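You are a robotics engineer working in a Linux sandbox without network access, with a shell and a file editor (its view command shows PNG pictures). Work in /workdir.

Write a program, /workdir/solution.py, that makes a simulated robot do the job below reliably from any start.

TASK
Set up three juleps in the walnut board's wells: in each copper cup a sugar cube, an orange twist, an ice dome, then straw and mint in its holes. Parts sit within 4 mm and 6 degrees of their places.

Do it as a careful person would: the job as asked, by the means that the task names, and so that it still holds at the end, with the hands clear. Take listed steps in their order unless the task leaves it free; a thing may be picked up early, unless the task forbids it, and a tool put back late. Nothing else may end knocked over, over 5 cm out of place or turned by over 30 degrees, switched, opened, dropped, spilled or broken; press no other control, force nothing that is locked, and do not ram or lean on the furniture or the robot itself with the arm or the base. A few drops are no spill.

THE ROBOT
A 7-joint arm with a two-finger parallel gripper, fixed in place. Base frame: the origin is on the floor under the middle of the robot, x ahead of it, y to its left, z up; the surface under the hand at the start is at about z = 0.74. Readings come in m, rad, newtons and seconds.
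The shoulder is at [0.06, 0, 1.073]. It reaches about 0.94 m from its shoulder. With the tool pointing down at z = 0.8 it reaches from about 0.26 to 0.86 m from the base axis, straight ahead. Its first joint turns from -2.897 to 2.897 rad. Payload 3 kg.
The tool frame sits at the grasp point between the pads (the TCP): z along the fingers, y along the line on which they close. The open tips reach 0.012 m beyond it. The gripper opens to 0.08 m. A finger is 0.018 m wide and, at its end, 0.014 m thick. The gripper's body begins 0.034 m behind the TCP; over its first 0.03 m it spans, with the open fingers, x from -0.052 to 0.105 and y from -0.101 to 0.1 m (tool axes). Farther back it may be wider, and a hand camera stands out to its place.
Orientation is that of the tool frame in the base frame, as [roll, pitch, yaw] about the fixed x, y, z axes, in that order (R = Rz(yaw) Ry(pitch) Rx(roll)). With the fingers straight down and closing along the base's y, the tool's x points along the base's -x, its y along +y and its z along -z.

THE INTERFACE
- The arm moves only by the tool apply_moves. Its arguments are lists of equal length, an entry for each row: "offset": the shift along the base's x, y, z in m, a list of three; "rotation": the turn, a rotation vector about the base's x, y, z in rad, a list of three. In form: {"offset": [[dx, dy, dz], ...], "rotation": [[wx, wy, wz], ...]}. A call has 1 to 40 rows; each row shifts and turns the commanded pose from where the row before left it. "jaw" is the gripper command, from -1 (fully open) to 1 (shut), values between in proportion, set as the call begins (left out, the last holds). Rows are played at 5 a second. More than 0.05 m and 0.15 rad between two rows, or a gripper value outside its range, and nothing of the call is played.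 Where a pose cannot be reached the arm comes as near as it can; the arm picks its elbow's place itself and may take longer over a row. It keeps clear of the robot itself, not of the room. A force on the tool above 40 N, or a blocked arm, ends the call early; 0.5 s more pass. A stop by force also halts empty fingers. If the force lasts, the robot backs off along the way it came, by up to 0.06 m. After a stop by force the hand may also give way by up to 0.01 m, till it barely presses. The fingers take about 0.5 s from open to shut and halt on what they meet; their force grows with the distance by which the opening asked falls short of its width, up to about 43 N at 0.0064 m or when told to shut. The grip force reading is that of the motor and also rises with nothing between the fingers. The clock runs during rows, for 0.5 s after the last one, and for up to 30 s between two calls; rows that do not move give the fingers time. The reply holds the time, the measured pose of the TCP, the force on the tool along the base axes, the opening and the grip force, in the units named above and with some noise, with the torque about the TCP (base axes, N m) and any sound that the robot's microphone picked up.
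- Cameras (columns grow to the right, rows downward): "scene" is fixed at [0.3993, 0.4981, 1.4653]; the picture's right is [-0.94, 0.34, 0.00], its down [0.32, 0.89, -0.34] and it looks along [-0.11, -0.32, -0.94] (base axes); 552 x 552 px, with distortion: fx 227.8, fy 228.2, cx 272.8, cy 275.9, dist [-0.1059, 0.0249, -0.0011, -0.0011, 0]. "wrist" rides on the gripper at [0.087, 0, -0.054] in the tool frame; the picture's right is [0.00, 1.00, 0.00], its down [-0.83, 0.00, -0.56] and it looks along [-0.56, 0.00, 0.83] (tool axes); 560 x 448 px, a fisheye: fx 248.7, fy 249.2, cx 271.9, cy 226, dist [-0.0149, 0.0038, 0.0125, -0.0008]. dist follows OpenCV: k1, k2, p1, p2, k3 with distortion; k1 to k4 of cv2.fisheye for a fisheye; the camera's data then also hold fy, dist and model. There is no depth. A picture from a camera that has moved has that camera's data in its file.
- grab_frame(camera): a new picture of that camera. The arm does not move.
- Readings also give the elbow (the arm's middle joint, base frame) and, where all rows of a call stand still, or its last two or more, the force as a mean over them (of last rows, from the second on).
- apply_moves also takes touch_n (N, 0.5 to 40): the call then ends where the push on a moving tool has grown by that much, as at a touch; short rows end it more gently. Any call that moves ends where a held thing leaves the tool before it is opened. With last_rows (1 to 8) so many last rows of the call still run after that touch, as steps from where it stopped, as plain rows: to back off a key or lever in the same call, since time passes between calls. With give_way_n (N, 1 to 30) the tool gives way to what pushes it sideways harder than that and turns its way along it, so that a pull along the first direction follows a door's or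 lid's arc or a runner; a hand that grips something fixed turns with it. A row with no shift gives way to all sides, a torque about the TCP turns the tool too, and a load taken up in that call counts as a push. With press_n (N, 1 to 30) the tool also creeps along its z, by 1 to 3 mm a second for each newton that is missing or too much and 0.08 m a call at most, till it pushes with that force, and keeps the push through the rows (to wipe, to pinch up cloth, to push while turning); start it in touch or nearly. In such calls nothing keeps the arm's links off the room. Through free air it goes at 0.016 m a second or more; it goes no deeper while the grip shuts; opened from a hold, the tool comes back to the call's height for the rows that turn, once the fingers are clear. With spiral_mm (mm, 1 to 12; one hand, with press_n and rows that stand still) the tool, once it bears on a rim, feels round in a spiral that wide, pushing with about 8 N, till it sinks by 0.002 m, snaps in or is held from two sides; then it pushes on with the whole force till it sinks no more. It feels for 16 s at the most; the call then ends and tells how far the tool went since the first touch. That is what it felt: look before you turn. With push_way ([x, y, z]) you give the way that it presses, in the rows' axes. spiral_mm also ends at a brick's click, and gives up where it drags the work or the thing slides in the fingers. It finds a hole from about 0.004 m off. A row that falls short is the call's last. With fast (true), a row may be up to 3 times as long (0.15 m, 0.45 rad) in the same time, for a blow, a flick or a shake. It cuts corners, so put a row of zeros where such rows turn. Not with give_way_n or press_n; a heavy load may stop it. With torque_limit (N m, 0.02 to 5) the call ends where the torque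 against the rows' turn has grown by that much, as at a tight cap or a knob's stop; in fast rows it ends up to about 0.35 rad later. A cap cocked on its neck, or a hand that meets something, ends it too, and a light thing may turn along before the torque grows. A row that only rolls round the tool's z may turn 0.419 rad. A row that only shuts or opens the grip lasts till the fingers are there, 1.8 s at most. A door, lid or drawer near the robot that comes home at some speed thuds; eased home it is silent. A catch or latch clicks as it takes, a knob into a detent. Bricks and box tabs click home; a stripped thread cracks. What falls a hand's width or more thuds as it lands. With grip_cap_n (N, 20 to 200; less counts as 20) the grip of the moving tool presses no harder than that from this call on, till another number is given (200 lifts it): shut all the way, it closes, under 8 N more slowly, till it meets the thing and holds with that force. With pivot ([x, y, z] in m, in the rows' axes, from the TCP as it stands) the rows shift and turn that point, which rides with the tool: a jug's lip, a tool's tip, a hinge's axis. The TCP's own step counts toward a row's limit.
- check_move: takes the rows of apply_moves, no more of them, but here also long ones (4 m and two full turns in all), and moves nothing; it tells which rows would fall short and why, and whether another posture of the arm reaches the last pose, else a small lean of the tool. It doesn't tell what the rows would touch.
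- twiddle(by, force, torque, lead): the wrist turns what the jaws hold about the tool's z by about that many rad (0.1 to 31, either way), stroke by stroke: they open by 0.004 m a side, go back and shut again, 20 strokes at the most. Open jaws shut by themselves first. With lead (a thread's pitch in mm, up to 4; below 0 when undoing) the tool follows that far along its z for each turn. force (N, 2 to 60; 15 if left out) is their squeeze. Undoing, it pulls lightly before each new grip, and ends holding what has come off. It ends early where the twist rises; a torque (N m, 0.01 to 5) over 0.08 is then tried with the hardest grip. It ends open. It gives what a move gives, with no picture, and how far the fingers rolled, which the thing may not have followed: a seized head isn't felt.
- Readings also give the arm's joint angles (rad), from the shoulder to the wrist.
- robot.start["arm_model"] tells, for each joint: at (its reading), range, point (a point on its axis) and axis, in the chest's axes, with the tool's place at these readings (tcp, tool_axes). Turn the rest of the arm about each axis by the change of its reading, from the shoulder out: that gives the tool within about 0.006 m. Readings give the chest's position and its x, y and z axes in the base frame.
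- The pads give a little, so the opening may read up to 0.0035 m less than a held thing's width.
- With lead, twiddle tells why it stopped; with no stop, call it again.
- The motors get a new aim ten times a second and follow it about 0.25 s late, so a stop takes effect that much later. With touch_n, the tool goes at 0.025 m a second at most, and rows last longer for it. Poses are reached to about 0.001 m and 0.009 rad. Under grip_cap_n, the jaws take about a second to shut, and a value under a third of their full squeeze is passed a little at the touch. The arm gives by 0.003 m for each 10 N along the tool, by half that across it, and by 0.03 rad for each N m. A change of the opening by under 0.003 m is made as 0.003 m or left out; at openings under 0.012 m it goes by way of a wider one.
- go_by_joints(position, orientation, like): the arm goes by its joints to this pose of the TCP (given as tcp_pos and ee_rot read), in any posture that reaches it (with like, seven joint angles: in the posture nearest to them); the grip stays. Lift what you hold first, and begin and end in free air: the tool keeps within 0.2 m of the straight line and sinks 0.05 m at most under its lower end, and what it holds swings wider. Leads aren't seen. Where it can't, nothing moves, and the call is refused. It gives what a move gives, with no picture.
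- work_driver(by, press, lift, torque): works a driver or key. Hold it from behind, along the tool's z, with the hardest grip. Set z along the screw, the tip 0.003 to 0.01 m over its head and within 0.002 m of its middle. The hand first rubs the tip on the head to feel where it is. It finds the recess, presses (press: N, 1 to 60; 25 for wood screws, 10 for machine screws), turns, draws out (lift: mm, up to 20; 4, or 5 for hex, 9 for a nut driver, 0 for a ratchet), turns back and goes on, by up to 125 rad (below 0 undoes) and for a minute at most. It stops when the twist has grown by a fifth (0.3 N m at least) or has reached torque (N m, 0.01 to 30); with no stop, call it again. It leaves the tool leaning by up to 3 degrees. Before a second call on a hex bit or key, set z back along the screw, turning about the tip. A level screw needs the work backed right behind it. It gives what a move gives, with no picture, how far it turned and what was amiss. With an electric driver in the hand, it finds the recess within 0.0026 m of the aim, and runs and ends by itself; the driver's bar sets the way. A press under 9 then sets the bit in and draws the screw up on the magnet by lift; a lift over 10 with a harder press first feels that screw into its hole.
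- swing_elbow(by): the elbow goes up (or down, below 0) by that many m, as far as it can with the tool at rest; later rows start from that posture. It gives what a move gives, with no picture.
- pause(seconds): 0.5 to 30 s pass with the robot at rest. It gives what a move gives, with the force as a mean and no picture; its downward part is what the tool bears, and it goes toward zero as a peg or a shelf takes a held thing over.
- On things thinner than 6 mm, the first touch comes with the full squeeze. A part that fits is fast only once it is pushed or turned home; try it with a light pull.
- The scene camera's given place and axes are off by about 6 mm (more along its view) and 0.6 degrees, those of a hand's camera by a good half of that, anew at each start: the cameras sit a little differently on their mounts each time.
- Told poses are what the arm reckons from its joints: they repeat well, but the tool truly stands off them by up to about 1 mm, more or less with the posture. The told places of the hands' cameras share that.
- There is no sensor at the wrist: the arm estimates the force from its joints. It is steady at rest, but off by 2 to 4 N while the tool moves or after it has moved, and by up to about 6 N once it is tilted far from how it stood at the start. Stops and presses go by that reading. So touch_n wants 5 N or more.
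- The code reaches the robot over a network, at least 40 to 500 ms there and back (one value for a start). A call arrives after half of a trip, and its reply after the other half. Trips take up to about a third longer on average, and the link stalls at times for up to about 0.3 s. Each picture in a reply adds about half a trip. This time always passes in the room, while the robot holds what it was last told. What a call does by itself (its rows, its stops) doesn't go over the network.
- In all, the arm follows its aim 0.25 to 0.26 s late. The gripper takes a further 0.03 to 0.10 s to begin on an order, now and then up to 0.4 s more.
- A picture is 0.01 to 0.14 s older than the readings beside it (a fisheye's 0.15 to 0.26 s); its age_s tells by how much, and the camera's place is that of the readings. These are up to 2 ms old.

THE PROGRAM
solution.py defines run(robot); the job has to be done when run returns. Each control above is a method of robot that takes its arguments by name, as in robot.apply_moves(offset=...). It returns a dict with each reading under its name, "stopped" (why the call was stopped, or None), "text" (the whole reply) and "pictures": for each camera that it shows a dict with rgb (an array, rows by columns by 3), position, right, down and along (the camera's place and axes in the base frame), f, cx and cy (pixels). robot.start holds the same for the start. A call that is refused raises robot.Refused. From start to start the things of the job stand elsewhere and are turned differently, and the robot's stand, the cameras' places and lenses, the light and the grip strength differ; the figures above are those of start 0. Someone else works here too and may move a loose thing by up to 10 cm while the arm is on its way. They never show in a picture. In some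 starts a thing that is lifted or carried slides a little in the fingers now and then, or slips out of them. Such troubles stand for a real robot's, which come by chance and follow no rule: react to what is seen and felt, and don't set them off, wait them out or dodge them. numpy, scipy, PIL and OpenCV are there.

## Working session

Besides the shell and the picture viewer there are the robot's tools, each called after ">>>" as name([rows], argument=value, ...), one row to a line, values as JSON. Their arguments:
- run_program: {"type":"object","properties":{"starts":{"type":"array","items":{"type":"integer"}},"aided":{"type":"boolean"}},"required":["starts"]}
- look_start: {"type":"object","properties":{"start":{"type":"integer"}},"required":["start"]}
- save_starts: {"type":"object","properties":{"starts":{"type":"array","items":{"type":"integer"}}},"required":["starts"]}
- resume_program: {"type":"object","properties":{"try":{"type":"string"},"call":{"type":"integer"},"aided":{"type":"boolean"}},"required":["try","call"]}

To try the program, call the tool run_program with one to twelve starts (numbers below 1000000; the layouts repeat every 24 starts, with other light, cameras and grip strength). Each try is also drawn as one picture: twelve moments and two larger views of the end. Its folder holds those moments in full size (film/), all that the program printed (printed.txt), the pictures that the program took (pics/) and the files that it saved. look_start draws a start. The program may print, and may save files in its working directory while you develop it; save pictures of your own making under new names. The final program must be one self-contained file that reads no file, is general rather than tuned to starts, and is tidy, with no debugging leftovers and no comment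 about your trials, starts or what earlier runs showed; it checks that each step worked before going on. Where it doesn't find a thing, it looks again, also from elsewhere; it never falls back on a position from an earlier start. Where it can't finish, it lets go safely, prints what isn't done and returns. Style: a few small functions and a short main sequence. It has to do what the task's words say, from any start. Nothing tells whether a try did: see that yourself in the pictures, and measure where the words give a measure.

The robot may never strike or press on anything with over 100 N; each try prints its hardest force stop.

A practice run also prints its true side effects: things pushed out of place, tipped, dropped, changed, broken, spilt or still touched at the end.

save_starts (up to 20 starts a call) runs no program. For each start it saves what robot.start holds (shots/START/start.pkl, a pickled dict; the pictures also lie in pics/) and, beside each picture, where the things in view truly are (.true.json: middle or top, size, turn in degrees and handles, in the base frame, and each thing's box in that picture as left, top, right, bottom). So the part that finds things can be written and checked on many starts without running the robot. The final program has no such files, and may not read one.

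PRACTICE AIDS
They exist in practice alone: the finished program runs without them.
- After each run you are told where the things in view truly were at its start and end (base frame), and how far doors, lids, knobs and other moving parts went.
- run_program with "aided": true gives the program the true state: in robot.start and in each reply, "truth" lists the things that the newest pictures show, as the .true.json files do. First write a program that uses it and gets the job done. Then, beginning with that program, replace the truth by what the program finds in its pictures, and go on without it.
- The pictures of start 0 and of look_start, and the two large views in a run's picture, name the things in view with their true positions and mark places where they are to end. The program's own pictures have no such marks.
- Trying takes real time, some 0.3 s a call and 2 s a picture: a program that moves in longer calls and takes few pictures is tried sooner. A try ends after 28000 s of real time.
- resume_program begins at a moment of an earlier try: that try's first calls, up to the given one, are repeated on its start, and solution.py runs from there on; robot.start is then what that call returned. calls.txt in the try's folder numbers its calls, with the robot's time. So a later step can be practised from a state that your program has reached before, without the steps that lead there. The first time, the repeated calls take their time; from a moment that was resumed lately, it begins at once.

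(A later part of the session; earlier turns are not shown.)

```bash
cd /workdir && cat src/c_pic.py src/g_room.py; cat exp/log.py; cat sm.sh lg.sh lr.sh
```

```text
# ------------------------------------------------------------------ pictures

def told_axes(data):
    """A camera's right, down and along, as rows."""
    return Rotation.from_matrix([data["right"], data["down"], data["along"]]).as_matrix()


class Picture:
    """A picture of the hand camera, with the mapping between its pixels and the room."""

    def __init__(self, data, tool, width, mount, white):
        self.rgb, white = np.asarray(data["rgb"], np.uint8), np.float32(white)
        tones = np.log(cv2.GaussianBlur(np.float32(self.rgb), (0, 0), 0.6) / white + 0.04)
        self.layers = np.float16([(self.rgb / white).mean(2), tones.mean(2),
                                  tones[..., 0] - tones[..., 1], tones[..., 2] - tones[..., 1]])
        self.tool, self.width = tool, width
        self.told_place, self.told_axes = np.array(data["position"], float), told_axes(data)
        self.K = np.array([[data["f"], 0, data["cx"]], [0, data["fy"], data["cy"]], [0, 0, 1.0]])
        self.dist = np.array(data["dist"], float)
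        self.remount(mount)
        self.free = self.free_pixels()

    gray = property(lambda self: np.float32(self.layers[0]))
    light = property(lambda self: np.float32(self.layers[1]))
    red = property(lambda self: np.float32(self.layers[2]))
    blue = property(lambda self: np.float32(self.layers[3]))

    def remount(self, mount):
        """Applies the camera's measured offset from its told place: a turn and a shift in its own axes."""
        self.axes = turn(mount[:3]) @ self.told_axes
        self.place = self.told_place + mount[3:] @ self.told_axes

    def pixels(self, points):
        v = (np.asarray(points, np.float32) - np.float32(self.place)) @ np.float32(self.axes.T)
        r = np.hypot(v[..., 0], v[..., 1]) + 1e-9
        a = np.arctan2(r, v[..., 2])
        a2, k = a * a, np.float32(self.dist)
        scale = a * (1 + a2 * (k[0] + a2 * (k[1] + a2 * (k[2] + a2 * k[3])))) / r
        scale = np.where(a < 1.4, scale, 10 / r)
        return v[..., :2] * scale[..., None] * np.float32(self.K.diagonal()[:2]) + np.float32(self.K[:2, 2])

    def own_rays(self, pixels):
        flat = cv2.fisheye.undistortPoints(np.array(pixels, float).reshape(-1, 1, 2), self.K, self.dist)
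        return unit(np.c_[flat.reshape(-1, 2), np.ones(len(flat))]).reshape(np.shape(pixels)[:-1] + (3,))

    def rays(self, pixels):
        return self.own_rays(pixels) @ self.axes

    def on_level(self, pixels, z):
        rays = self.rays(pixels)
        return self.place + rays * (z - self.place[2]) / np.minimum(rays[..., 2:], -1e-3)

    def cover(self, mask, points):
        """Clears the pixels behind a convex body."""
        outline = cv2.convexHull(np.round(self.pixels(np.asarray(points))).astype(np.int32))
        cv2.fillConvexPoly(mask, outline, 0)

    def free_pixels(self):
        """The pixels that show the room: inside the lens circle and not hidden by the hand."""
        rows, columns = np.indices(self.rgb.shape[:2])
        radius = np.hypot(columns - self.K[0, 2], rows - self.K[1, 2])
        mask = (radius < 1.08 * self.K[0, 0]).astype(np.uint8)
        edge = self.pixels(self.tool([[0.021, y, -0.030] for y in np.linspace(-0.14, 0.14, 29)]))
        mask[rows > np.interp(columns, edge[:, 0], edge[:, 1])] = 0
        for side in (-1, 1):
            for part in ([(0.014, -0.002, 0.016), (-0.012, -0.002, 0.018)],
                         [(-0.004, -0.002, 0.016), (-0.024, 0.002, 0.028), (-0.036, 0.002, 0.028)]):
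                self.cover(mask, self.tool([[x, side * (self.width / 2 + y), z] for z, *ys in part
                                                 for y in ys for x in (-0.012, 0.012)]))
        mask[[0, -1]] = mask[:, [0, -1]] = 0
        return mask

    def view_of(self, points):
        """Where the points show, and how much this picture counts there."""
        pixels, offset = self.pixels(points), np.float32(self.place) - np.asarray(points, np.float32)
        square = (offset ** 2).sum(-1)
        return pixels, self.at(self.free, pixels) * np.maximum(offset[..., 2], 0.0) ** 2 / square ** 2

    @staticmethod
    def at(image, pixels):
        flat = pixels.reshape(-1, 2).astype(np.float32)
        padded = np.resize(flat, (-(-len(flat) // 256), 256, 2))
        values = cv2.remap(image, padded, None, cv2.INTER_LINEAR)
        return values.reshape((-1,) + image.shape[2:])[:len(flat)].reshape(pixels.shape[:-1] + image.shape[2:])


class Grid:
    """Square cells over a patch of the counter."""

    def __init__(self, middle, reach, cell):
        self.cell = cell
        self.size = 2 * int(round(reach / cell)) + 1
        self.corner = np.array(middle[:2]) - cell * (self.size // 2)

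    def points(self, z):
        rows, columns = np.indices((self.size, self.size))
        return np.float32(self.place(np.stack([columns, rows], -1), z))

    def place(self, cells, z):
        flat = self.corner + np.asarray(cells) * self.cell
        return np.concatenate([flat, np.broadcast_to(z, flat.shape[:-1])[..., None]], -1)

    def cells(self, points):
        return (np.asarray(points)[..., :2] - self.corner) / self.cell

    def round(self, middle, radius):
        """Tells which cells lie near a place."""
        return np.float32(np.linalg.norm(self.points(0.0)[..., :2] - middle[:2], axis=-1) < radius)

    def mean(self, image, inside, reach, yaw=0.0):
        """The mean of an image round each cell, over the offsets x, y (turned by yaw) where inside(x, y) holds."""
        count = int(reach / self.cell) + 1
        y, x = np.mgrid[-count:count + 1, -count:count + 1] * self.cell
        mask = inside(np.cos(yaw) * x + np.sin(yaw) * y, np.cos(yaw) * y - np.sin(yaw) * x).astype(np.float32)
        return cv2.filter2D(image, -1, mask / mask.sum())

    def ring(self, image, inner, outer):
        return self.mean(image, lambda x, y: (np.hypot(x, y) >= inner) & (np.hypot(x, y) <= outer), outer)

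    def box(self, image, yaw, length, width):
        return self.mean(image, lambda x, y: (abs(x) <= length) & (abs(y) <= width), np.hypot(length, width), yaw)

    def best(self, score, yaws, z):
        """The top value, place and yaw of a score that depends on a yaw."""
        (_, top, _, cell), yaw = max(((cv2.minMaxLoc(score(yaw)), yaw) for yaw in yaws), key=lambda found: found[0][1])
        return top, self.place(cell, z), yaw

    def peaks(self, score, least, spacing, z, most=12):
        """The places of a score's local maxima, the highest first."""
        top = ndimage.maximum_filter(score, int(2 * spacing / self.cell) + 1)
        cells = np.argwhere((score >= top) & (score > least))
        places = []
        for cell in cells[np.argsort(-score[tuple(cells.T)])][:20 * most]:
            if all(apart(self.place(cell[::-1], z), other) > spacing for other in places):
                places.append(self.place(cell[::-1], z))
        return places[:most]


def blend(pictures, layers, points):
    """The mean over the pictures of what their layers show at the points."""
    total = weights = 0.0
    for picture, layer in zip(pictures, layers):
        pixels, weight = picture.view_of(points)
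        weight = weight[..., None] if layer.ndim == 3 else weight
        total, weights = total + picture.at(layer, pixels) * weight, weights + weight
    return np.float32(total / (weights + 1e-3))


# ------------------------------------------------------------------ what stands on the counter

class Pair:
    """The heights that two pictures, taken side by side from one level, show by stereo."""
    CELL, LEVEL, RANGE = 0.0013, COUNTER - 0.012, 128

    def __init__(self, a, b):
        self.lens, base = a.place, apart(a.place, b.place)
        along = heading(bearing(b.place - a.place))
        self.axes = self.CELL * np.array([np.cross(UP, along), along])
        self.corner = at_height(a.place, self.LEVEL) - np.array([277, 231 + self.RANGE]) @ self.axes
        rows, columns = np.indices((554, 540 + self.RANGE), np.int16)
        plane = np.dstack([rows, columns]) @ np.float32(self.axes) + np.float32(self.corner)
        spots = [picture.pixels(plane) for picture in (a, b)]
        lift = np.uint8(np.clip(110 * np.sqrt(np.arange(256) / 50), 0, 255))
        left, right = (lift[picture.at(picture.rgb, at)] for picture, at in zip((a, b), spots))
        matcher = cv2.StereoSGBM_create(0, self.RANGE, 5, P1=300, P2=2400, disp12MaxDiff=1, uniquenessRatio=10,
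                                        speckleWindowSize=60, speckleRange=2, mode=cv2.STEREO_SGBM_MODE_SGBM_3WAY)
        shift = np.float32(matcher.compute(left, right)) / 16
        free = [cv2.erode(p.at(p.free, at), np.ones((7, 7))) > 0 for p, at in zip((a, b), spots)]
        known = (shift > 0) & free[0] & free[1][rows, np.clip(columns - np.int16(shift), 0, columns)]
        points = plane + (np.float32(self.lens) - plane) * (shift / (float(base / self.CELL) + shift))[..., None]
        self.rise = np.float16(np.where(known, points[..., 2] - COUNTER, np.nan))
        raised = points[..., 2] > COUNTER + 0.012
        self.points = thinned(np.vstack([points[::2, ::2][(known & raised)[::2, ::2]],
                                         points[::12, ::12][(known & ~raised)[::12, ::12]]]), 0.003)

    def gap(self, points):
        """How far below the points the surface is seen, along the lines of sight; nan where unknown."""
        spot = self.lens + (points - self.lens) * ((self.LEVEL - self.lens[2]) / (points[:, 2:] - self.lens[2]))
        cells = np.round(self.axes @ (spot - self.corner).T / self.CELL ** 2)
        return points[:, 2] - COUNTER - ndimage.map_coordinates(np.float32(self.rise), cells, order=0, cval=np.nan)


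def surfaces(pictures):
    """Points on the counter and on what stands there, where the stereo pairs of a row of pictures agree."""
    pairs = [Pair(a, b) for a, b in zip(pictures, pictures[1:])
             if 0.03 < apart(a.place, b.place) < 0.12 and abs(a.place[2] - b.place[2]) < 0.004]
    kept = []
    for points in np.array_split(thinned(np.vstack([pair.points for pair in pairs]), 0.003), 8):
        gaps = np.array([pair.gap(points) for pair in pairs])
        agree, through = (np.abs(gaps) < 0.005).sum(0), (gaps > 0.012).sum(0)
        kept.append(points[(agree >= 3) & (agree > 0.8 * through)])
    return np.vstack(kept)


def plain_marble(pictures, middle):
    """A map of where the counter shows bright and without colour."""
    return blend(pictures, (ramp(p.light, -0.75, -0.45) * ramp(np.hypot(p.red, p.blue), 0.2, 0.12) for p in pictures),
                 Grid(middle, Relief.REACH, 0.004).points(COUNTER))


def hand_skin(width):
    """Points on the fingers, the gripper's body, the camera and the wrist, in the tool frame."""
    boxes = [([-0.021, -0.102, -0.044], [0.021, 0.102, -0.034], 0.005),
             ([-0.032, -0.104, -0.1], [0.032, 0.104, -0.042], 0.006),
             ([-0.052, -0.021, -0.085], [0.11, 0.021, -0.041], 0.006)]
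    for side in (-1, 1):
        for back, front, thick in ((0.002, FINGERTIP, 0.015), (-0.01, 0.002, 0.02), (-0.034, -0.01, 0.026)):
            boxes.append(([-PAD[0], side * width / 2, back], [PAD[0], side * (width / 2 + thick), front], 0.004))
    wrist = [radius * circle(40) - back * UP for back, radius in zip(np.arange(0.1, 0.3, 0.01), [0.047] * 5 + [0.062] * 15)]
    return np.vstack([box_skin(*box) for box in boxes] + wrist)


def tray_rim(parts, margin, height):
    """Points on the rim of the low tray in which these parts lie."""
    if len(parts) < 2:
        return np.zeros((0, 3))
    middle, size, angle = cv2.minAreaRect(np.float32([part.foot[:2] for part in parts]))
    half = np.r_[np.divide(size, 2) + margin, 0.0]
    points = box_skin(-half, half, 0.0015)
    points = points[(np.abs(points) > half - 0.005)[:, :2].any(1)]
    return Pose(at_height(middle, COUNTER + height), turn(np.radians(angle) * UP))(points)


class Relief:
    """The height of everything on the counter, to keep the hand and its load clear of it."""
    REACH = 0.8
    MARGINS = (0.0, 0.003, 0.006, 0.010, 0.016)
    FINES = (12.0, 3.0, 1.2, 0.5, 0.2)

    def __init__(self, points, plain, parts, middle, far):
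        self.grid = Grid(middle, self.REACH, 0.002)
        self.counter = cv2.morphologyEx(self.drawn(points), cv2.MORPH_CLOSE, self.disc(0.02)) > 0
        self.counter &= cv2.resize(plain, self.counter.shape) > 0.5
        own = cv2.dilate(self.drawn(np.vstack([part.pose(skin(part.kind)) for part in parts])), self.disc(0.011))
        small, domes = ([part for part in parts if part.kind in kinds] for kinds in ((CUBE, TWIST), (DOME,)))
        self.dish_rim = self.drawn(tray_rim(small, 0.028, 0.009))
        self.rims = np.maximum(self.dish_rim, self.drawn(tray_rim(domes, 0.039, 0.012)))
        dish = cv2.dilate(self.drawn(np.reshape([part.pose(0.025 * UP) for part in small], (-1, 3))), self.disc(0.05))
        self.taken = (dish > 0) | (own > COUNTER + 0.06)
        points = points[points[:, 2] > np.maximum(np.maximum(own + 0.015, dish), COUNTER + 0.018)[self.cells(points)]]
        area = self.patch_area(points)
        cards = points[((points - middle) @ far > 0.15) & (points[:, 2] > COUNTER + 0.045) & (area > 0.002)][::3]
        self.fixed = cv2.dilate(self.drawn(points[area > 0.00012]), np.ones((2, 2)))
        self.fixed = np.clip(cv2.medianBlur(self.fixed, 5), self.fixed - 0.005, self.fixed)
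        for rise in np.arange(0, 0.22, 0.005):  # the tops of the leaning cards lie too near the camera for stereo
            higher = cards + rise * (UP + np.tan(np.radians(30)) * far)
            self.fixed = np.maximum(self.fixed, cv2.dilate(self.drawn(higher[higher[:, 2] < 1.01]), np.ones((2, 2))))
        block = [part.pose(0.036 * UP) for part in parts if part.kind in (STRAW, MINT) and part.way[2] > 0.99]
        self.fixed = np.maximum(self.fixed, cv2.dilate(self.drawn(np.reshape(block, (-1, 3))), self.disc(0.012)))
        self.stand(parts)

    def patch_area(self, points):
        """The area of the connected patch that each point belongs to. Tiny patches are noise."""
        patches = cv2.morphologyEx(np.uint8(self.drawn(points) > 0), cv2.MORPH_CLOSE, np.ones((3, 3)))
        labels = cv2.connectedComponents(patches)[1]
        return np.bincount(labels.ravel())[labels[self.cells(points)]] * self.grid.cell ** 2

    def disc(self, radius):
        size = 2 * int(np.ceil(radius / self.grid.cell)) + 1
        return cv2.getStructuringElement(cv2.MORPH_ELLIPSE, (size, size))

    def cells(self, points):
        cells = np.clip(np.round(self.grid.cells(points)).astype(int), 0, self.grid.size - 1)
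        return cells[..., 1], cells[..., 0]

    def drawn(self, points):
        image = np.zeros((self.grid.size, self.grid.size), np.float32)
        np.maximum.at(image, self.cells(points), points[:, 2].astype(np.float32))
        return image

    def stand(self, parts):
        """Takes these parts as standing among the fixed things."""
        heights = np.maximum(self.fixed, self.drawn(np.vstack([part.pose(skin(part.kind)) for part in parts])))
        self.ceilings = [cv2.dilate(heights, self.disc(margin)) + margin for margin in self.MARGINS]
        return self

    def fine(self, points):
        """A cost that grows as the points come near to anything, or to what stands above them."""
        if points[:, 2].min() < COUNTER + 0.001:
            return np.inf
        cells = self.cells(points)
        depths = [(ceiling[cells] - points[:, 2]).max() for ceiling in self.ceilings]
        return (sum(fine * (0.3 + 0.7 * ramp(depth, 0, 0.015)) for fine, depth in zip(self.FINES, depths) if depth > 0)
                + 2 * ramp((self.rims[cells] - points[:, 2]).max(), 0.002, 0.006))

    def open_spots(self):
        """Places on the bare counter, those with the most room round them first."""
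        def room(blocked):
            return cv2.distanceTransform(np.uint8(~blocked), cv2.DIST_L2, 5) * self.grid.cell

        level = np.minimum(room(~self.counter), room(self.taken | (self.ceilings[0] > 0)))
        return self.grid.peaks(np.minimum(level, 0.09) + 0.2 * np.minimum(room(self.ceilings[0] > COUNTER + 0.04), 0.2)
                               + 0.01 * level, 0.06, 0.02, COUNTER, most=60)

    def headroom(self, points):
        """How far the points have to be raised to pass over everything."""
        return (np.maximum(self.ceilings[-1][self.cells(points)], COUNTER + 0.03) - points[:, 2]).max()


# ---------------------------------------------------------------- development log
import pickle, sys, traceback, time
np.set_printoptions(linewidth=200, suppress=True, precision=1)
LOG = dict(frames=[], events=[], calls=[], tag=[], truth={})
_out = open('log.txt', 'w')
def say(*a):
    _print('%4d %6.1f' % (len(LOG['calls']), LOG['calls'][-1]['time_s'] if LOG['calls'] else 0), *a, file=_out, flush=True)
_print = print
def print(*a):
    say('PRINT', *a)
NAMES = {'copper cup': 'cup', 'sugar cube': 'cube', 'orange twist': 'twist', 'ice dome': 'dome', 'straw': 'straw', 'mint stalk': 'mint', 'walnut board': 'board'}
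def true_of(part, at=None):
    at = part.middle if at is None else at
    T = [t for t in LOG.get('T', []) if NAMES[part.kind.name] in t['name'] and 'block' not in t['name']]
    return min(T, key=lambda t: np.linalg.norm(t['centre'] - at), default=None)
def versus(part):
    t = true_of(part)
    if t is None: return 'no truth'
    return 'true-est %s yaw %.0f tilt %d' % ((t['centre'] - part.middle) * 1e3, np.degrees(wrap(np.radians(t['yaw']) - part.yaw, 2 * np.pi / part.kind.turns)), t['tilt'])
class Spy:
    def __init__(s, robot): s.r = robot; s.start = robot.start; s.Refused = robot.Refused
    def __getattr__(s, name):
        f = getattr(s.r, name)
        def call(**k):
            r = f(**k)
            LOG['calls'].append({**{q: r.get(q) for q in ('time_s', 'tcp_pos', 'ee_rot', 'contact_force', 'grip_width', 'finger_force', 'stopped', 'joint angles', 'sound')}, 'name': name, 'tag': '/'.join(LOG['tag'])})
            if r.get('time_s') is None: LOG['calls'][-1]['time_s'] = LOG['calls'][-2]['time_s']
            if name == 'grab_frame': LOG['T'] = r.get('truth', [])
            if r.get('stopped'): say('STOP', '/'.join(LOG['tag']), r['stopped'][:150], r.get('contact_force'), r.get('tcp_pos'))
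            if name not in ('grab_frame', 'apply_moves'): say('CALL', name, r['text'][:100].replace('\n', ' '))
            elif 'short' in r['text']: say('SHORT', '/'.join(LOG['tag']), r['text'][:160].replace('\n', ' '))
            if r.get('sound'): say('SOUND', r['sound'])
            return r
        return call
def traced(name, after=None, owner=None):
    f = getattr(owner, name) if owner else globals()[name]
    def g(*a, **k):
        LOG['tag'].append(name)
        try: r = f(*a, **k)
        finally: LOG['tag'].pop()
        if after: after(r, *a, **k)
        return r
    setattr(owner, name, g) if owner else globals().__setitem__(name, g)
def _frame(r, hand):
    rec = dict(call=len(LOG['calls']), p=hand.pose.p, R=hand.pose.R, width=hand.width, tag='/'.join(LOG['tag']), truth=LOG['T'], step=LOG.get('step'),
               load=hand.load and hand.load.kind.name, held=hand.load and tuple(hand.held), cam={k: v for k, v in r[0].items() if k != 'rgb'})
    LOG['frames'].append(rec); LOG['mount'], LOG['white'] = hand.mount, hand.white
    if hand.load:
        q = Part(hand.load.kind, [0, 0, 0]); q.pose = hand.pose @ hand.held; t = true_of(q)
        if t: say('   held', rec['tag'], 'off', (t['centre'] - q.middle) @ hand.pose.R * 1e3, 'tilt %d/%.0f' % (t['tilt'], np.degrees(np.arccos(min(q.way[2], 1)))), 'yaw %.0f' % np.degrees(wrap(np.radians(t['yaw']) - q.yaw, 2 * np.pi / q.kind.turns)), 'w %.1f f %.1f' % (hand.width * 1e3, hand.squeeze), 'level', turn_vector(q.pose.R @ turn(-q.yaw * UP))[:2] * 1e3 if q.way[2] > 0.99 else '')
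def _inspect(r, counter, kind, well):
    seat = counter.place(kind, well); q = Part(kind, seat.p, bearing(seat.R[:, 0]))
    say('   inspect', kind.name, well, 'TRUE vs seat:', versus(q), '| seen', r and ('foot %s mid %s yaw %.1f tilt %.1f q %.2f' % ((r.foot - seat.p) @ seat.R * 1e3, (r.middle - q.middle) @ seat.R * 1e3, np.degrees(wrap(r.yaw - q.yaw, 2 * np.pi / kind.turns)), np.degrees(np.arccos(r.way[2])), r.quality)))
    LOG['events'].append(('inspect', len(LOG['frames']), kind.name, well, tuple(seat), true_of(q)))
def _survey(c, hand):
    say('survey mount', hand.mount * 1e3, [(NAMES[k.name], sum(p.kind is k for p in c.loose)) for k in KINDS[1:]], 'board %.0f' % np.degrees(wrap(c.board.yaw - c.far + np.pi / 2)))
    LOG['counter'] = c
traced('frame', _frame, Hand)
traced('survey', _survey)
traced('inspect', _inspect)
traced('look_closely', lambda r, c, part, *a: say('   close', versus(part)))
traced('plan', lambda r, c, part, *a, **k: len(a) > 2 or say('   plan', part.middle * 1e3, '%.1f' % r[0], '' if r[1] is None else 'tilt %.2f' % np.arccos(-r[1].R[2, 2])), Counter)
traced('look_about', lambda r, c, kinds, spot: say('   about', [p.middle * 1e3 for p in c.loose if p.kind in kinds]), Counter)
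traced('still_shows', lambda r, *a: r or say('   NOT THERE'))
traced('fit_held_cup', lambda r, pic, pose: say('   fit_cup q %.2f' % r.quality, 'moved', (r.foot - pose.p) @ pic.tool.R * 1e3, versus(r)))
def _level(r, h, axes): say('   level', (h.pose.R[:, 2] - axes[:, 2]) * 1e3, (told_axes(LOG['frames'][-1]['cam']).T @ tool_from_camera(h.sights)[0])[:, 2] * 1e3 - axes[:, 2] * 1e3)
traced('level', _level, Hand)
traced('settle', lambda r, h, goal, *a: say('   settle', (goal.p - (h.pose @ h.held).p)[:2] * 1e3), Hand)
traced('pinch_lightly', lambda r, h, *a: say('   pinch', r, h.width, h.squeeze), Hand)
traced('grip', None, Hand)
traced('fit_held', lambda r, pic, kind, pose: say('   fit_held q %.2f' % r.quality, 'moved', (r.foot - pose.p) @ pic.tool.R * 1e3, versus(r)))
traced('choose', lambda r, c, o, part: say('   choose', part.middle * 1e3, '%.1f' % r[0], r[1] and r[1].inverse()(CROWN * UP) * 1e3), Counter)
traced('lay_out', lambda r, *a: say('   laid out'))
for _n in ('take', 'fetch', 'set_cup', 'set_dome', 'drop_in', 'thread_in', 'stand_up', 'recover', 'measure_load', 'put_back', 'reseat', 'set_down'): traced(_n)
_fit = fit
def fit(counter, kind, well):
    LOG['step'] = (kind.name, well); say('FIT', kind.name, well); return _fit(counter, kind, well)
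_run = run
def run(robot):
    t = time.time()
    try: _run(Spy(robot))
    except Exception: say(traceback.format_exc()); _print('CRASH')
    say('END real %.0f' % (time.time() - t))
    c = LOG.pop('counter', None)
    if c: LOG.update(middle=c.middle, far=c.far, fixed=c.hand.relief.fixed, counter_map=c.hand.relief.counter, seats={(k.name, w): tuple(c.seat(k, w)) for k in KINDS[1:] for w in range(3) if c.host(k, w)})
    LOG['sights'] = c and c.hand.sights
    LOG['start'] = {k: v for k, v in robot.start.items() if k != 'pictures'}
    pickle.dump(LOG, open('log.pkl', 'wb'))
traced('fit_well', lambda r, pic, seat: say('   well', ((r.p - seat.p) @ pic.tool.R * 1e3)[:2]))
traced('edge_in', lambda r, *a: r or say('   CAUGHT'))
traced('feel_in', lambda r, *a: r or say('   CAUGHT'))

def _contents(r, c, well, pictures):
    fl = c.floor(well)
    for p in r:
        pl = c.place(p.kind, well)
        say('   see', p.kind.name, 'q %.2f' % p.quality, versus(p), 'err', (p.foot - pl.p) @ pl.R[:, :2] * 1e3, '%.1f' % np.degrees(wrap(p.yaw - bearing(pl.R[:, 0]), 2 * np.pi / p.kind.turns)), 'lens', fl.inverse()(pictures[-1].place) * 1e3)
    LOG['events'].append(('see', len(LOG['frames']), len(pictures), tuple(fl), [(p.kind.name, tuple(p.pose), p.quality) for p in r], [t for t in LOG['T'] if apart(t['centre'], fl.p) < 0.03]))
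traced('contents', _contents, Counter)
def _poke(r, hand, axes, floor, s, e):
    X = lambda z: '-' if z is None else '%.1f,%.1f' % (z.real * 1e3, z.imag * 1e3)
    say('   poke', X(s), X(e), 'did', X(r[0]), X(r[1]))
    LOG['events'].append(('poke', len(LOG['frames']), s, e, r, tuple(floor)))
traced('learn', lambda r, n, *a: say('   learn %.1f,%.1f +-%.1f' % (n.offsets.mean().real * 1e3, n.offsets.mean().imag * 1e3, n.offsets.std() * 1e3)), Nudger)
traced('unwind', lambda r, h, *a: say('   UNWIND'), Hand)
traced('poke', _poke)
traced('poker', lambda r, pl, stalk, seat: say('   poker', stalk.middle * 1e3, '%.1f' % r[0]), Planner)
traced('nudge')
#!/bin/bash
# usage: sm.sh run  -> per start: troubles and last inspection per part
for d in runs/$1_start*; do n=$(basename $d); echo "== $n $(grep END $d/log.txt | awk '{print $1,"calls",$5,"s"}')"
python3 - $d/log.txt <<'P'
import sys,re,collections
step=None; out=collections.OrderedDict(); seen={}; t0={}
for l in open(sys.argv[1]):
    w=l.split()
    if len(w)<3: continue
    if w[2]=='FIT': step=w[-2][:5]+w[-1]; out.setdefault(step,[]); t0[step]=w[0]
    elif w[2]=='PRINT':
        t=' '.join(w[3:]); t=re.sub(r'\b(a|an|the|copper|sugar|orange|ice|stalk) ','',t)[:26]; out.setdefault(step,[]).append('%s:%s'%(w[0],t))
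    elif w[2]=='inspect':
        m=re.search(r'true-est \[(.*?)\] yaw (\S+) tilt (\d+)',l)
        if m:
            v=[float(x) for x in m.group(1).split()]; e=sum(x*x for x in v)**.5; y=0 if step[:3] in('cup','str','sta') or 'straw' in l else abs(float(m.group(2)))
            out[step].append('(%.1f %d %s%s)'%(e,y,m.group(3),' X' if e>4 or y>6 or int(m.group(3))>6 else ''))
        else: out[step].append('(?)')
    elif w[2]=='see':
        m=re.search(r'true-est \[(.*?)\] yaw (\S+) tilt (\d+) err \[(.*?)\] (\S+)',l)
        if m:
            v=[float(x) for x in m.group(4).split()]; e=sum(x*x for x in v)**.5; tl=int(m.group(3)); tl=abs((tl+45)%90-45) if w[4]=='cube' else tl
            seen.setdefault(step,{})[w[4]]='(%s %.1f %d %d%s)'%(w[4][0],e,abs(float(m.group(5))),tl,' X' if e>3.5 or abs(float(m.group(5)))>5.5 or tl>5 else '')
    elif 'Traceback' in l: out.setdefault(step,[]).append('CRASH')
    elif w[2]=='laid': out[step].append('laid')
    elif w[2]=='poke': out[step].append('poke')
    elif w[2]=='UNWIND' and step: pass
    elif w[2]=='CAUGHT': out[step].append('c')
for k,v in out.items():
    if k in seen: v=v+[''.join(seen[k].values())]
    if len(v)!=1 or 'X' in v[0] or v[0][0]!='(':
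        r=[]
        for x in v:
            key=x.split(':')[-1]
            if r and r[-1][1]==key: r[-1][2]+=1
            else: r.append([x,key,1])
        print('  ',k,'@'+t0.get(k,''),' '.join(x+('*%d'%n if n>1 else '') for x,_,n in r)[:330])
P
done
#!/bin/bash
# usage: lg.sh run_dir [from-pattern] [to-pattern]
sed -e 's/stopped in row \([0-9]*\): the force on the tool changed.*as the tool got/touch r\1/; s/; the commanded pose is now the measured one//; s/TRUE vs seat: true-est/T/; s/true-est/t-e/; s/  */ /g; s/\[ /[/g' runs/$1/log.txt | awk '{$2="";print}' | awk '{k=$0; sub(/^[0-9]+ +/,"",k); if(k!=p)print; p=k}' | cut -c1-170
#!/bin/bash
# usage: lr.sh run from to  (call numbers)
./lg.sh $1 | awk -v a=$2 -v b=$3 '$1>=a && $1<=b' | grep -v -E "CALL swing|settle|  level " | sed -e 's/ level \[.*//; s/thread_in/thr/; s/measure_load/ml/'
```

```bash
cd /workdir && ./sm.sh 051 2>&1 | cut -c1-220; ls runs/051_start114; cat ed.py; sed -n 1,60p dev.py
```

```text
== 051_start112 1457 calls 2390 s
   cup0 @162 c (0.8 0 0)
   twist1 @436 454:fingers met something besi*2 (c 1.4 0 0)(t 1.8 0 0)
   twist0 @503 516:fingers met something besi (c 1.8 0 0)(t 2.1 1 0)
   dome0 @624 (88.3 0 0 X)
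   straw1 @723 (88.2 0 0 X)
   stalk2 @834 laid (4.7 0 8 X) (3.2 0 4)*3
   stalk1 @1034 laid (84.8 0 4 X)*6
   stalk0 @1319 1333:mint isn't where it was laid (3.9 0 7 X) (3.7 0 2)
== 051_start113 1505 calls 2734 s
   cube2 @199 poke*4 (c 0.9 0 0)
   cube1 @365 389:cube isn't where it was (c 0.7 0 0)
   twist0 @574 590:fingers met something besi*7 (c 2.1 1 0)(t 1.1 1 0)
   dome1 @757 777:dome slipped from fingers (1.4 0 0)
   dome0 @822 (88.6 0 0 X)
   straw1 @905 (89.1 0 0 X)
   stalk2 @1021 (3.9 0 8 X) (2.9 0 4) (3.0 0 5) (3.9 0 4) (2.9 0 4)
   stalk1 @1231 1252:fingers missed mint stalk*2 1284:mint isn't where it was laid (4.5 0 8 X) (3.8 0 7 X) (3.9 0 6)
   stalk0 @1452 1467:fingers missed mint stalk*3 1503:mint is out of reach 1503:not done: mint of julep 1
== 051_start114 1980 calls 3418 s
   cube2 @203 poke*3 (c 0.3 0 0)
   twist1 @494 507:fingers met something besi*2 (c 2.6 0 0)(t 0.6 1 0)
   twist0 @557 570:fingers met something besi*2 (c 0.2 0 0)(t 1.5 1 0)
   dome2 @617 (172.4 3 0 X)
   straw2 @745 c (0.8 0 0)
   straw0 @888 c (88.1 0 0 X)
   stalk2 @959 (4.2 0 7 X) (3.7 0 6)*2 (3.8 0 6) (3.8 0 5) (4.5 0 8 X) (3.7 0 6)*2 (3.8 0 6) (4.7 0 6 X) (3.7 0 6)*3 1523:not done: mint of julep 3
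   stalk1 @1523 laid (4.3 0 7 X) (5.2 0 8 X) (4.0 0 6) (3.8 0 4) (4.0 0 4) (3.0 0 4)
   stalk0 @1822 1844:fingers missed mint stalk 1860:mint isn't where it was laid (85.2 0 4 X)*2
== 051_start115 2439 calls 4213 s
   cup0 @166 196:cup isn't where it was 227:cup doesn't hang as it sho*5 (1.5 0 0)
   cube2 @415 laid (c 0.9 0 0)
   cube0 @554 poke*2 (c 0.8 1 0)
   twist2 @675 poke*4 (c 1.0 0 0)(t 1.0 1 0)
   stalk2 @1221 (4.3 0 8 X) (3.2 0 2)
   stalk1 @1314 laid (3.8 0 7 X) (4.8 0 8 X)*4 (4.7 0 6 X) (4.8 0 8 X)*2 c (3.8 0 7 X) (4.7 0 8 X) (5.4 0 8 X) (4.7 0 6 X) 1893:not done: mint of julep 2
   stalk0 @1893 laid (6.2 0 7 X) (4.3 0 8 X) (4.3 0 6 X) (3.2 0 6) (3.3 0 6) (2.4 0 8 X) (3.0 0 8 X) (2.4 0 3) (3.8 0 6) (3.8 0 8 X) (3.0 0 8 X) (2.3 0 2) 2437:not done: mint of julep 1
== 051_start116 1934 calls 3177 s
   cube1 @283 poke*2 (c 1.4 0 0)
   twist0 @552 568:fingers met something besi*8 683:twist is out of reach 683:not done: twist of julep 1
   dome0 @763 (87.3 1 0 X)
   straw0 @925 (86.5 0 0 X)
   stalk2 @996 (4.1 0 7 X) (4.5 0 5 X) (2.8 0 4)
   stalk1 @1133 laid (3.9 0 7 X) (4.0 0 3 X) (5.5 0 6 X) (6.4 0 8 X) (4.0 0 4 X) (4.8 0 6 X) (3.1 0 3)
   stalk0 @1463 laid (85.0 0 3 X)*10
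== 051_start118 1533 calls 2461 s
   cup0 @163 c*15 332:cup catches on edge of its c*9 (0.8 0 0)
   cube0 @627 laid poke*3 (c 2.6 1 0)
   twist0 @870 883:fingers met something besi (c 2.7 0 0)(t 1.6 1 0)
   stalk2 @1221 (5.6 0 8 X) (3.3 0 5)
   stalk0 @1370 1379:arm met something on its w*2 laid (4.5 0 8 X) c (3.1 0 2)
== 051_start119 2192 calls 3248 s
   cup2 @78 c*15 262:cup catches on edge of its 280:cup isn't where it was c*15 460:cup catches on edge of its 478:cup isn't where it was c*15 673:cup catches on edge of its c*15 860:cup catches on edge of its 878:cup is
   cup1 @1153 1172:cup slipped from fingers 1243:no cup can be found 1243:not done: cup of julep 2
   cup0 @1243 1307:no cup can be found 1307:not done: cup of julep 1
   cube2 @1307 laid poke 1457:not done: cube of julep 2 1457:not done: cube of julep 1 (c 2.1 2 0)
   twist2 @1457 1510:not done: twist of julep 2 1510:not done: twist of julep 1 (c 2.0 1 0)(t 1.4 0 0)
   dome2 @1510 1524:dome isn't where it was (1.3 2 0) 1560:not done: dome of julep 2 1560:not done: dome of julep 1
   straw2 @1560 1676:fingers missed straw*2 c*2 (489.7 0 0 X) 1887:straw didn't arrive in its (490.6 0 0 X) 2016:not done: straw of julep 2 2016:not done: straw of julep 1
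   stalk2 @2016 2035:mint slipped from fingers 2064:mint isn't where it was laid (389.2 0 83 X)*2 2188:not done: mint of julep 2 2188:not done: mint of julep 1
== 051_start131 1111 calls 1784 s
   twist2 @391 poke (c 1.0 0 0)(t 1.8 2 0)
   dome0 @659 (88.2 0 0 X)
   straw0 @829 (89.2 0 0 X)
   stalk2 @897 (231.9 0 88 X)*2
   stalk1 @982 laid (5.3 0 7 X) (2.1 0 2)
   stalk0 @1109 1109:mint is out of reach 1109:not done: mint of julep 1
calls.txt
film
film.png
log.pkl
log.txt
pics
printed.txt
solution.py
def sub(f,a,b,n=1):
    f='/workdir/src/'+f if '/' not in f else f
    s=open(f).read(); assert a in s,(f,a); open(f,'w').write(s.replace(a,b,n))
def cut(f,a,b,new=''):
    f='/workdir/src/'+f if '/' not in f else f
    s=open(f).read(); i=s.index(a); j=s.index(b,i+1) if b else len(s); open(f,'w').write(s[:i]+new+s[j:])
import glob,pickle,time,sys
exec(''.join(open(f).read() for f in sorted(glob.glob('/workdir/src/*.py'))))
COUNTER=0.74
def loadset(s,mount=None):
    d=pickle.load(open(f'/workdir/data/s{s}.pkl','rb'))
    if mount is None:
        try: mount=pickle.load(open('/workdir/data/mounts.pkl','rb'))[s]
        except Exception: mount=np.zeros(6)
    white=white_of([v['pic'] for v in d['views']])
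    P=[Picture(v['pic'],Pose(v['p'],v['R']),v['width'],mount,white) for v in d['views']]
    return P,d
def truth(d,name): return [t for t in d['truth'] if name in t['name']]
def save(f,im): cv2.imwrite('/workdir/v/'+f,np.clip(im,0,255).astype(np.uint8)[...,::-1] if im.ndim==3 else np.clip(im,0,255).astype(np.uint8))
def tile(ims,cols):
    ims=list(ims)
    while len(ims)%cols: ims.append(np.zeros_like(ims[0]))
    return np.vstack([np.hstack(ims[i:i+cols]) for i in range(0,len(ims),cols)])
np.set_printoptions(linewidth=170,suppress=True,precision=2)
class Run:
    def __init__(s,name):
        s.dir=glob.glob(f'/workdir/runs/{name}*')[0] if '_' not in name else '/workdir/runs/'+name
        s.L=pickle.load(open(s.dir+'/log.pkl','rb')); s.F=s.L['frames']
        names=sorted(glob.glob(s.dir+'/pics/*_wrist.png'),key=lambda n:int(n.split('/')[-1].split('_')[0]))[1:]
        for f,n in zip(s.F,names): f['file']=n
    def rgb(s,f): return cv2.imread(f['file'])[...,::-1]
    def pic(s,f): return Picture({**f['cam'],'rgb':s.rgb(f)},Pose(f['p'],f['R']),f['width'],s.L['mount'],s.L['white'])
    def sel(s,tag=None,kind=None,well=None): return [f for f in s.F if (tag is None or f['tag']==tag) and (kind is None or f['step'] and kind in f['step'][0]) and (well is None or f['step'] and f['step'][1]==well)]
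def label(im,t):
    im=np.ascontiguousarray(im).astype(np.uint8); cv2.putText(im,str(t),(3,13),0,0.45,(255,255,0),1); return im
NM={'cup':CUP,'cube':CUBE,'twist':TWIST,'dome':DOME,'straw':STRAW,'mint':MINT,'board':BOARD}
def true_part(t):
    k=next((k for n,k in NM.items() if n in t['name'] and 'block' not in t['name']),None)
    if k is None: return None
    return Part(k,np.array(t['centre'])-UP*(k.outline[-1][0]/2 if k.outline else 0.011),np.radians(t['yaw']))
def relief_of(r):
    rel=Relief.__new__(Relief); rel.grid=Grid(r.L['middle'],0.8,0.002); rel.fixed=r.L['fixed']; return rel
import os
def scene(s):
    f=f'/workdir/data/scene{s}.pkl'
    if os.path.exists(f): d=pickle.load(open(f,'rb'))
    else:
        r=Run(sorted(os.path.basename(os.path.dirname(x)) for x in glob.glob(f'/workdir/runs/*_start{s}/log.pkl'))[-1])
        P=[r.pic(f) for f in r.F if not f['step']][-31:]; o,n=r.L['middle'],r.L['far']; mid=o-0.1*heading(n)-0.03*heading(n+np.pi/2)
        parts=[(k.name,f.pose.p,f.pose.R) for k in KINDS for f in find(k,P,mid,0.45)[:3]]
        d=dict(o=o,n=n,parts=parts,points=surfaces(P),plain=plain_marble(P,o),start=r.L['start']); pickle.dump(d,open(f,'wb'))
    parts=[]
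    for name,p,R in d['parts']:
        q=Part([k for k in KINDS if k.name==name][0],p); q.pose=Pose(p,R); parts.append(q)
    return d,parts
ALL=[72,73,74,3,100,101,102,103,104,105,106,107,108,109,110,111,16,17,18,19,20,21,22,23]
def sweep_of(s):
    d,parts=scene(s); r=Run(os.path.basename(d['run'])); r.L['mount']=d['mount']
    return [r.pic(f) for f in r.F if f['tag']=='survey'][-31:]
def ortho(P,mid,far,reach,cell,z=COUNTER+0.01):
    n=int(reach/cell); v,u=np.mgrid[-n:n,-n:n]*cell
    pts=np.float32(at_height(mid,z)+u[...,None]*heading(far-np.pi/2)-v[...,None]*heading(far))
    tot=w=0
    for p in P:
        px,wt=p.view_of(pts); wt=(wt/20)**6
        tot=tot+p.at(np.float32(p.rgb),px)*wt[...,None]; w=w+wt
```

```bash
cd /workdir && cat t118.py | head -50; cat t60.py; cat t126.py; cat t125.py
```

```text
from dev import *
import re
seen=set()
for d in sorted(glob.glob('/workdir/runs/0[345]*_start*')):
    if not os.path.exists(d+'/log.pkl'): continue
    txt=open(d+'/log.txt').read().split('\n')
    hits=[l for l in txt if 'left the tool' in l or 'slipped' in l]
    if not hits: continue
    r=Run(os.path.basename(d)); C=r.L['calls']; last=-9
    for l in hits:
        n=int(l.split()[0])
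        if n-last<3: continue
        last=n; c=C[n-1]
        if c['tag'].endswith('grip') or 'pinch' in c['tag'] or not [f for f in r.F if f['call']<=n and f['load']]: continue
        f=[f for f in r.F if f['call']<=n and f['load']][-1]
        g=max(i for i in range(n) if C[i]['tag'].endswith('grip'))
        kind=f['load']; key=NM and [k for k in NM if k in kind][0]
        foot=(Pose(np.array(c['tcp_pos']),Rotation.from_euler('xyz',c['ee_rot']).as_matrix())@Pose(*f['held'])).p
        after=[t for x in r.F if x['call']>n for t in x['truth'] if key in t['name'] and 'block' not in t['name']][:24]
        before=[t for x in r.F if x['call']<g for t in x['truth'] if key in t['name'] and 'block' not in t['name']][-60:]
        new=[t for t in after if all(np.linalg.norm(np.array(t['centre'])-b['centre'])>0.003 for b in before)]
        t=new[0] if new else None
        ngrips=sum(1 for i in range(1,n) if C[i]['tag'].endswith('grip') and not C[i-1]['tag'].endswith('grip') and 'pinch' not in C[i-1]['tag'])
        print(os.path.basename(d),n,'grip#',ngrips,key,c['tag'][-24:],'dt %.1f'%(c['time_s']-C[g]['time_s']),'foot h %.0f'%((foot[2]-COUNTER)*1e3),'->',t and ('tilt %d z %.0f d %.0f'%(t['tilt'],(t['centre'][2]-COUNTER)*1e3,apart(t['centre'],foot)*1e3)))
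from dev import *
class Fake: pass
def setup(s):
    d,parts=scene(s); o,n=d['o'],d['n']; h=Fake(); h.joints=Kinematics(d['start']); h.load=None
    c=Counter(h,o,n); c.board=parts[0].face(n-np.pi/2); c.loose=[p.face(n-np.pi/2) if p.kind in(CUBE,TWIST,DOME) else p for p in parts[1:] if p.kind is not BOARD]
    h.relief=Relief(d['points'],d['plain'],c.things(),o,heading(n)); c.planner=Planner(h.joints,h.relief)
    return c
def put(c,p,kind,w): p.pose=c.seat(kind,w); c.loose.remove(p); c.placed[w][kind]=p; c.refresh()
if __name__=='__main__':
  for s in ALL[int(sys.argv[1])::2]:
    c=setup(s); t=time.time(); txt=''
    for kind in KINDS[1:]:
        txt+=' '+kind.name.split()[-1][:2].upper()
        for w in (2,1,0):
            seat=c.seat(kind,w); L=[p for p in c.loose if p.kind is kind]
            if not L: txt+=' -'; continue
            cost,g,spin,p=min([(*c.plan(p,seat,c.host(kind,w)),p) for p in L],key=lambda x:x[0])
            if kind is MINT and cost>3.5:
                cc,p=min([(c.choose(crown_grasps(p),p)[0],p) for p in L],key=lambda x:x[0]); txt+=' [%.1f/%.1f]'%(cost,cc)
            else: txt+=' %.1f'%cost
            put(c,p,kind,w)
    print('%2d'%(s%24),txt,flush=True)
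from dev import *
from t60 import setup,put
for s in ALL[int(sys.argv[1])::2]:
    c=setup(s)
    for kind in KINDS[1:-1]:
        for w in (2,1,0):
            L=[p for p in c.loose if p.kind is kind]
            if L: put(c,min(L,key=lambda p:c.plan(p,c.seat(kind,w),c.host(kind,w))[0]),kind,w)
    for p in [p for p in c.loose if p.kind is MINT and p.way[2]<0.9]:
        O=crown_grasps(p); cr=p.pose(CROWN*UP); pl=c.planner.among(c.things(p)); out=''
        loc=np.array([o[0].inverse()(cr) for o in O]); H=hand_skin(MINT.opening)
        for k,(a,d) in enumerate(((0.0051,0.0066),(0.0051,0.0101),(0.009,0.0066),(0.009,0.02))):
            cost,pose=pl.best([o for o,l in zip(O,loc) if abs(l[0])<a and l[2]<d],MINT.opening)
            if k==0 and cost<1.5: break
            out+=' | %.1f'%cost+('' if pose is None else ' (hand %.1f arm %.1f)'%(pl.cost(pose,H),pl.strain(pose,0.02)))
        if out: print(s%24,p.middle.round(2),'r %.2f'%apart(cr,c.hand.joints.shoulder),out,flush=True)
from dev import *
from t60 import setup,put
ims=[]
for s in (17,18,107,74):
    c=setup(s); P=sweep_of(s)
    for kind in KINDS[1:-1]:
        for w in (2,1,0):
            L=[p for p in c.loose if p.kind is kind]
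            if L: put(c,min(L,key=lambda p:c.plan(p,c.seat(kind,w),c.host(kind,w))[0]),kind,w)
    for p in [p for p in c.loose if p.kind is MINT]:
        cost,g=c.choose(crown_grasps(p),p); cr=p.pose(CROWN*UP)
        tool=g and p.pose@g
        print(s%24,p.middle.round(3),'crown r %.3f'%apart(cr,c.hand.joints.shoulder),'foot r %.3f'%apart(p.foot,c.hand.joints.shoulder),'%.1f'%cost,g and g.inverse()(CROWN*UP)*1e3,g and tool.R[:,2])
        if cost>3:
            im=ortho(P,p.middle,c.far,0.14,0.0008); n=im.shape[0]//2
            def px(q): d=(q-p.middle)/0.0008; return (int(n+d@heading(c.far-np.pi/2)),int(n-d@heading(c.far)))
            im=np.ascontiguousarray(np.clip(im,0,255).astype(np.uint8))
            cv2.line(im,px(p.middle),px(p.middle+0.05*unit(at_height(c.hand.joints.shoulder-p.middle,0))),(255,0,0),1)
            rel=c.hand.relief; v,u=np.mgrid[-n:n,-n:n]*0.0008
            pts=p.middle+u[...,None]*heading(c.far-np.pi/2)-v[...,None]*heading(c.far)
            h=np.clip((rel.fixed[rel.cells(pts)]-COUNTER)/0.2,0,1)*255
            hm=cv2.applyColorMap(np.uint8(h),cv2.COLORMAP_JET)[...,::-1].copy(); cv2.line(hm,px(p.foot),px(cr),(0,255,0),2); cv2.circle(hm,px(cr),19,(0,255,0),1)
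            ims.append(np.vstack([label(im,'%d %.1f'%(s%24,cost)),hm]))
save('a.png',np.hstack(ims))
```

```bash
cd /workdir && python3 t118.py 2>&1 | cut -c1-150
```

```text
039_start73 180 grip# 2 cup set_in dt 7.8 foot h 52 -> None
043_start101 787 grip# 14 cup fetch/look_closely dt 25.6 foot h 107 -> None
043_start101 1319 grip# 26 cup fetch/look_closely dt 24.4 foot h 138 -> tilt 13 z 64 d 287
043_start107 118 grip# 1 cup ecover/put_back/set_down dt 27.9 foot h 40 -> tilt 87 z 48 d 154
043_start107 478 grip# 9 cup set_in/measure_load dt 5.7 foot h 35 -> tilt 0 z 47 d 28
043_start109 1142 grip# 12 dome set_in dt 6.9 foot h 125 -> None
043_start111 1347 grip# 17 mint lay_out/set_down dt 10.2 foot h 143 -> None
047_start128 223 grip# 3 cup fetch/take dt 2.9 foot h 33 -> None
047_start128 1512 grip# 20 mint fetch/take dt 2.8 foot h 128 -> None
047_start142 136 grip# 2 cup set_cup/measure_load dt 6.0 foot h 111 -> tilt 87 z 27 d 76
050_start109 678 grip# 4 mint nudge dt 457.8 foot h 213 -> tilt 164 z 88 d 118
051_start113 777 grip# 12 dome set_dome dt 7.2 foot h 120 -> tilt 0 z 44 d 3
051_start119 1064 grip# 5 cup ecover/put_back/set_down dt 148.6 foot h 41 -> tilt 88 z 27 d 395
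051_start119 1172 grip# 7 cup set_cup/measure_load dt 5.4 foot h 104 -> tilt 87 z 27 d 98
051_start119 2035 grip# 13 mint thread_in/measure_load dt 7.9 foot h 145 -> tilt 83 z 9 d 250
052_start111 294 grip# 6 cup set_cup/measure_load dt 5.8 foot h 65 -> tilt 87 z 27 d 258
053_start102 690 grip# 16 mint  dt 2.5 foot h 81 -> None
053_start111 141 grip# 2 dome set_dome dt 6.8 foot h 124 -> tilt 0 z 74 d 154
053_start73 253 grip# 3 straw fetch dt 2.9 foot h -19 -> None
```

```bash
cd /workdir && sed -i 's/for s in (17,18,107,74):/for s in (73,74,107,17,21):/' t125.py && sed -i 's/if cost>3:/if cost>3.2:/' t125.py && python3 t125.py; ls exp; grep -l -i "stem" exp/*.py
```

```text
1 [0.36 0.28 0.75] crown r 0.368 foot r 0.468 0.1 [0. 0. 1.] [-0.2  -0.   -0.98]
1 [0.27 0.41 0.75] crown r 0.498 foot r 0.425 0.3 [0. 0. 1.] [ 0.01  0.04 -1.  ]
1 [0.59 0.6  0.75] crown r 0.810 foot r 0.799 2.0 [-0. -0. 14.] [ 0.08  0.08 -0.99]
2 [0.54 0.28 0.75] crown r 0.599 foot r 0.491 0.8 [ 8.5 -0.   1. ] [-0.01  0.04 -1.  ]
2 [0.58 0.64 0.75] crown r 0.877 foot r 0.768 4.6 [ 0.  0. 14.] [ 0.34  0.34 -0.88]
2 [0.5  0.72 0.75] crown r 0.837 foot r 0.846 1.2 [-0.  0. 10.] [ 0.19  0.2  -0.96]
11 [0.65 0.44 0.75] crown r 0.735 foot r 0.751 1.5 [-8.5  0.   6.5] [-0.03 -0.02 -1.  ]
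11 [0.42 0.23 0.75] crown r 0.471 foot r 0.363 0.1 [-0.  0.  1.] [-0.04 -0.   -1.  ]
11 [0.6  0.62 0.75] crown r 0.849 foot r 0.784 inf None None
17 [0.43 0.13 0.75] crown r 0.379 foot r 0.426 0.1 [-0.  0.  1.] [-0.2   0.   -0.98]
17 [ 0.66 -0.16  0.75] crown r 0.668 foot r 0.559 5.7 [8.5 0.  1. ] [ 0.12 -0.03 -0.99]
17 [0.79 0.23 0.75] crown r 0.775 foot r 0.756 2.1 [-0.  0. 14.] [ 0.19  0.2  -0.96]
21 [0.3  0.34 0.75] crown r 0.384 foot r 0.473 0.6 [-5.  0.  1.] [-0.48  0.   -0.88]
21 [0.25 0.67 0.75] crown r 0.731 foot r 0.653 0.1 [-0. -0.  1.] [ 0.01  0.04 -1.  ]
21 [0.57 0.48 0.75] crown r 0.750 foot r 0.642 2.1 [ 0.  0. 14.] [-0.03  0.02 -1.  ]
c1.py
common.py
d1.py
d2.py
e1.py
e2.py
e3.py
e4.py
e5.py
e6.py
e7.py
h.py
l1.py
l2.py
l3.py
log.py
m1.py
m2.py
m3.py
m4.py
m5.py
m6.py
p1.py
s1.py
s2.py
s3.py
s4.py
s5.py
spiral.py
sv.py
x.py
exp/m1.py
```

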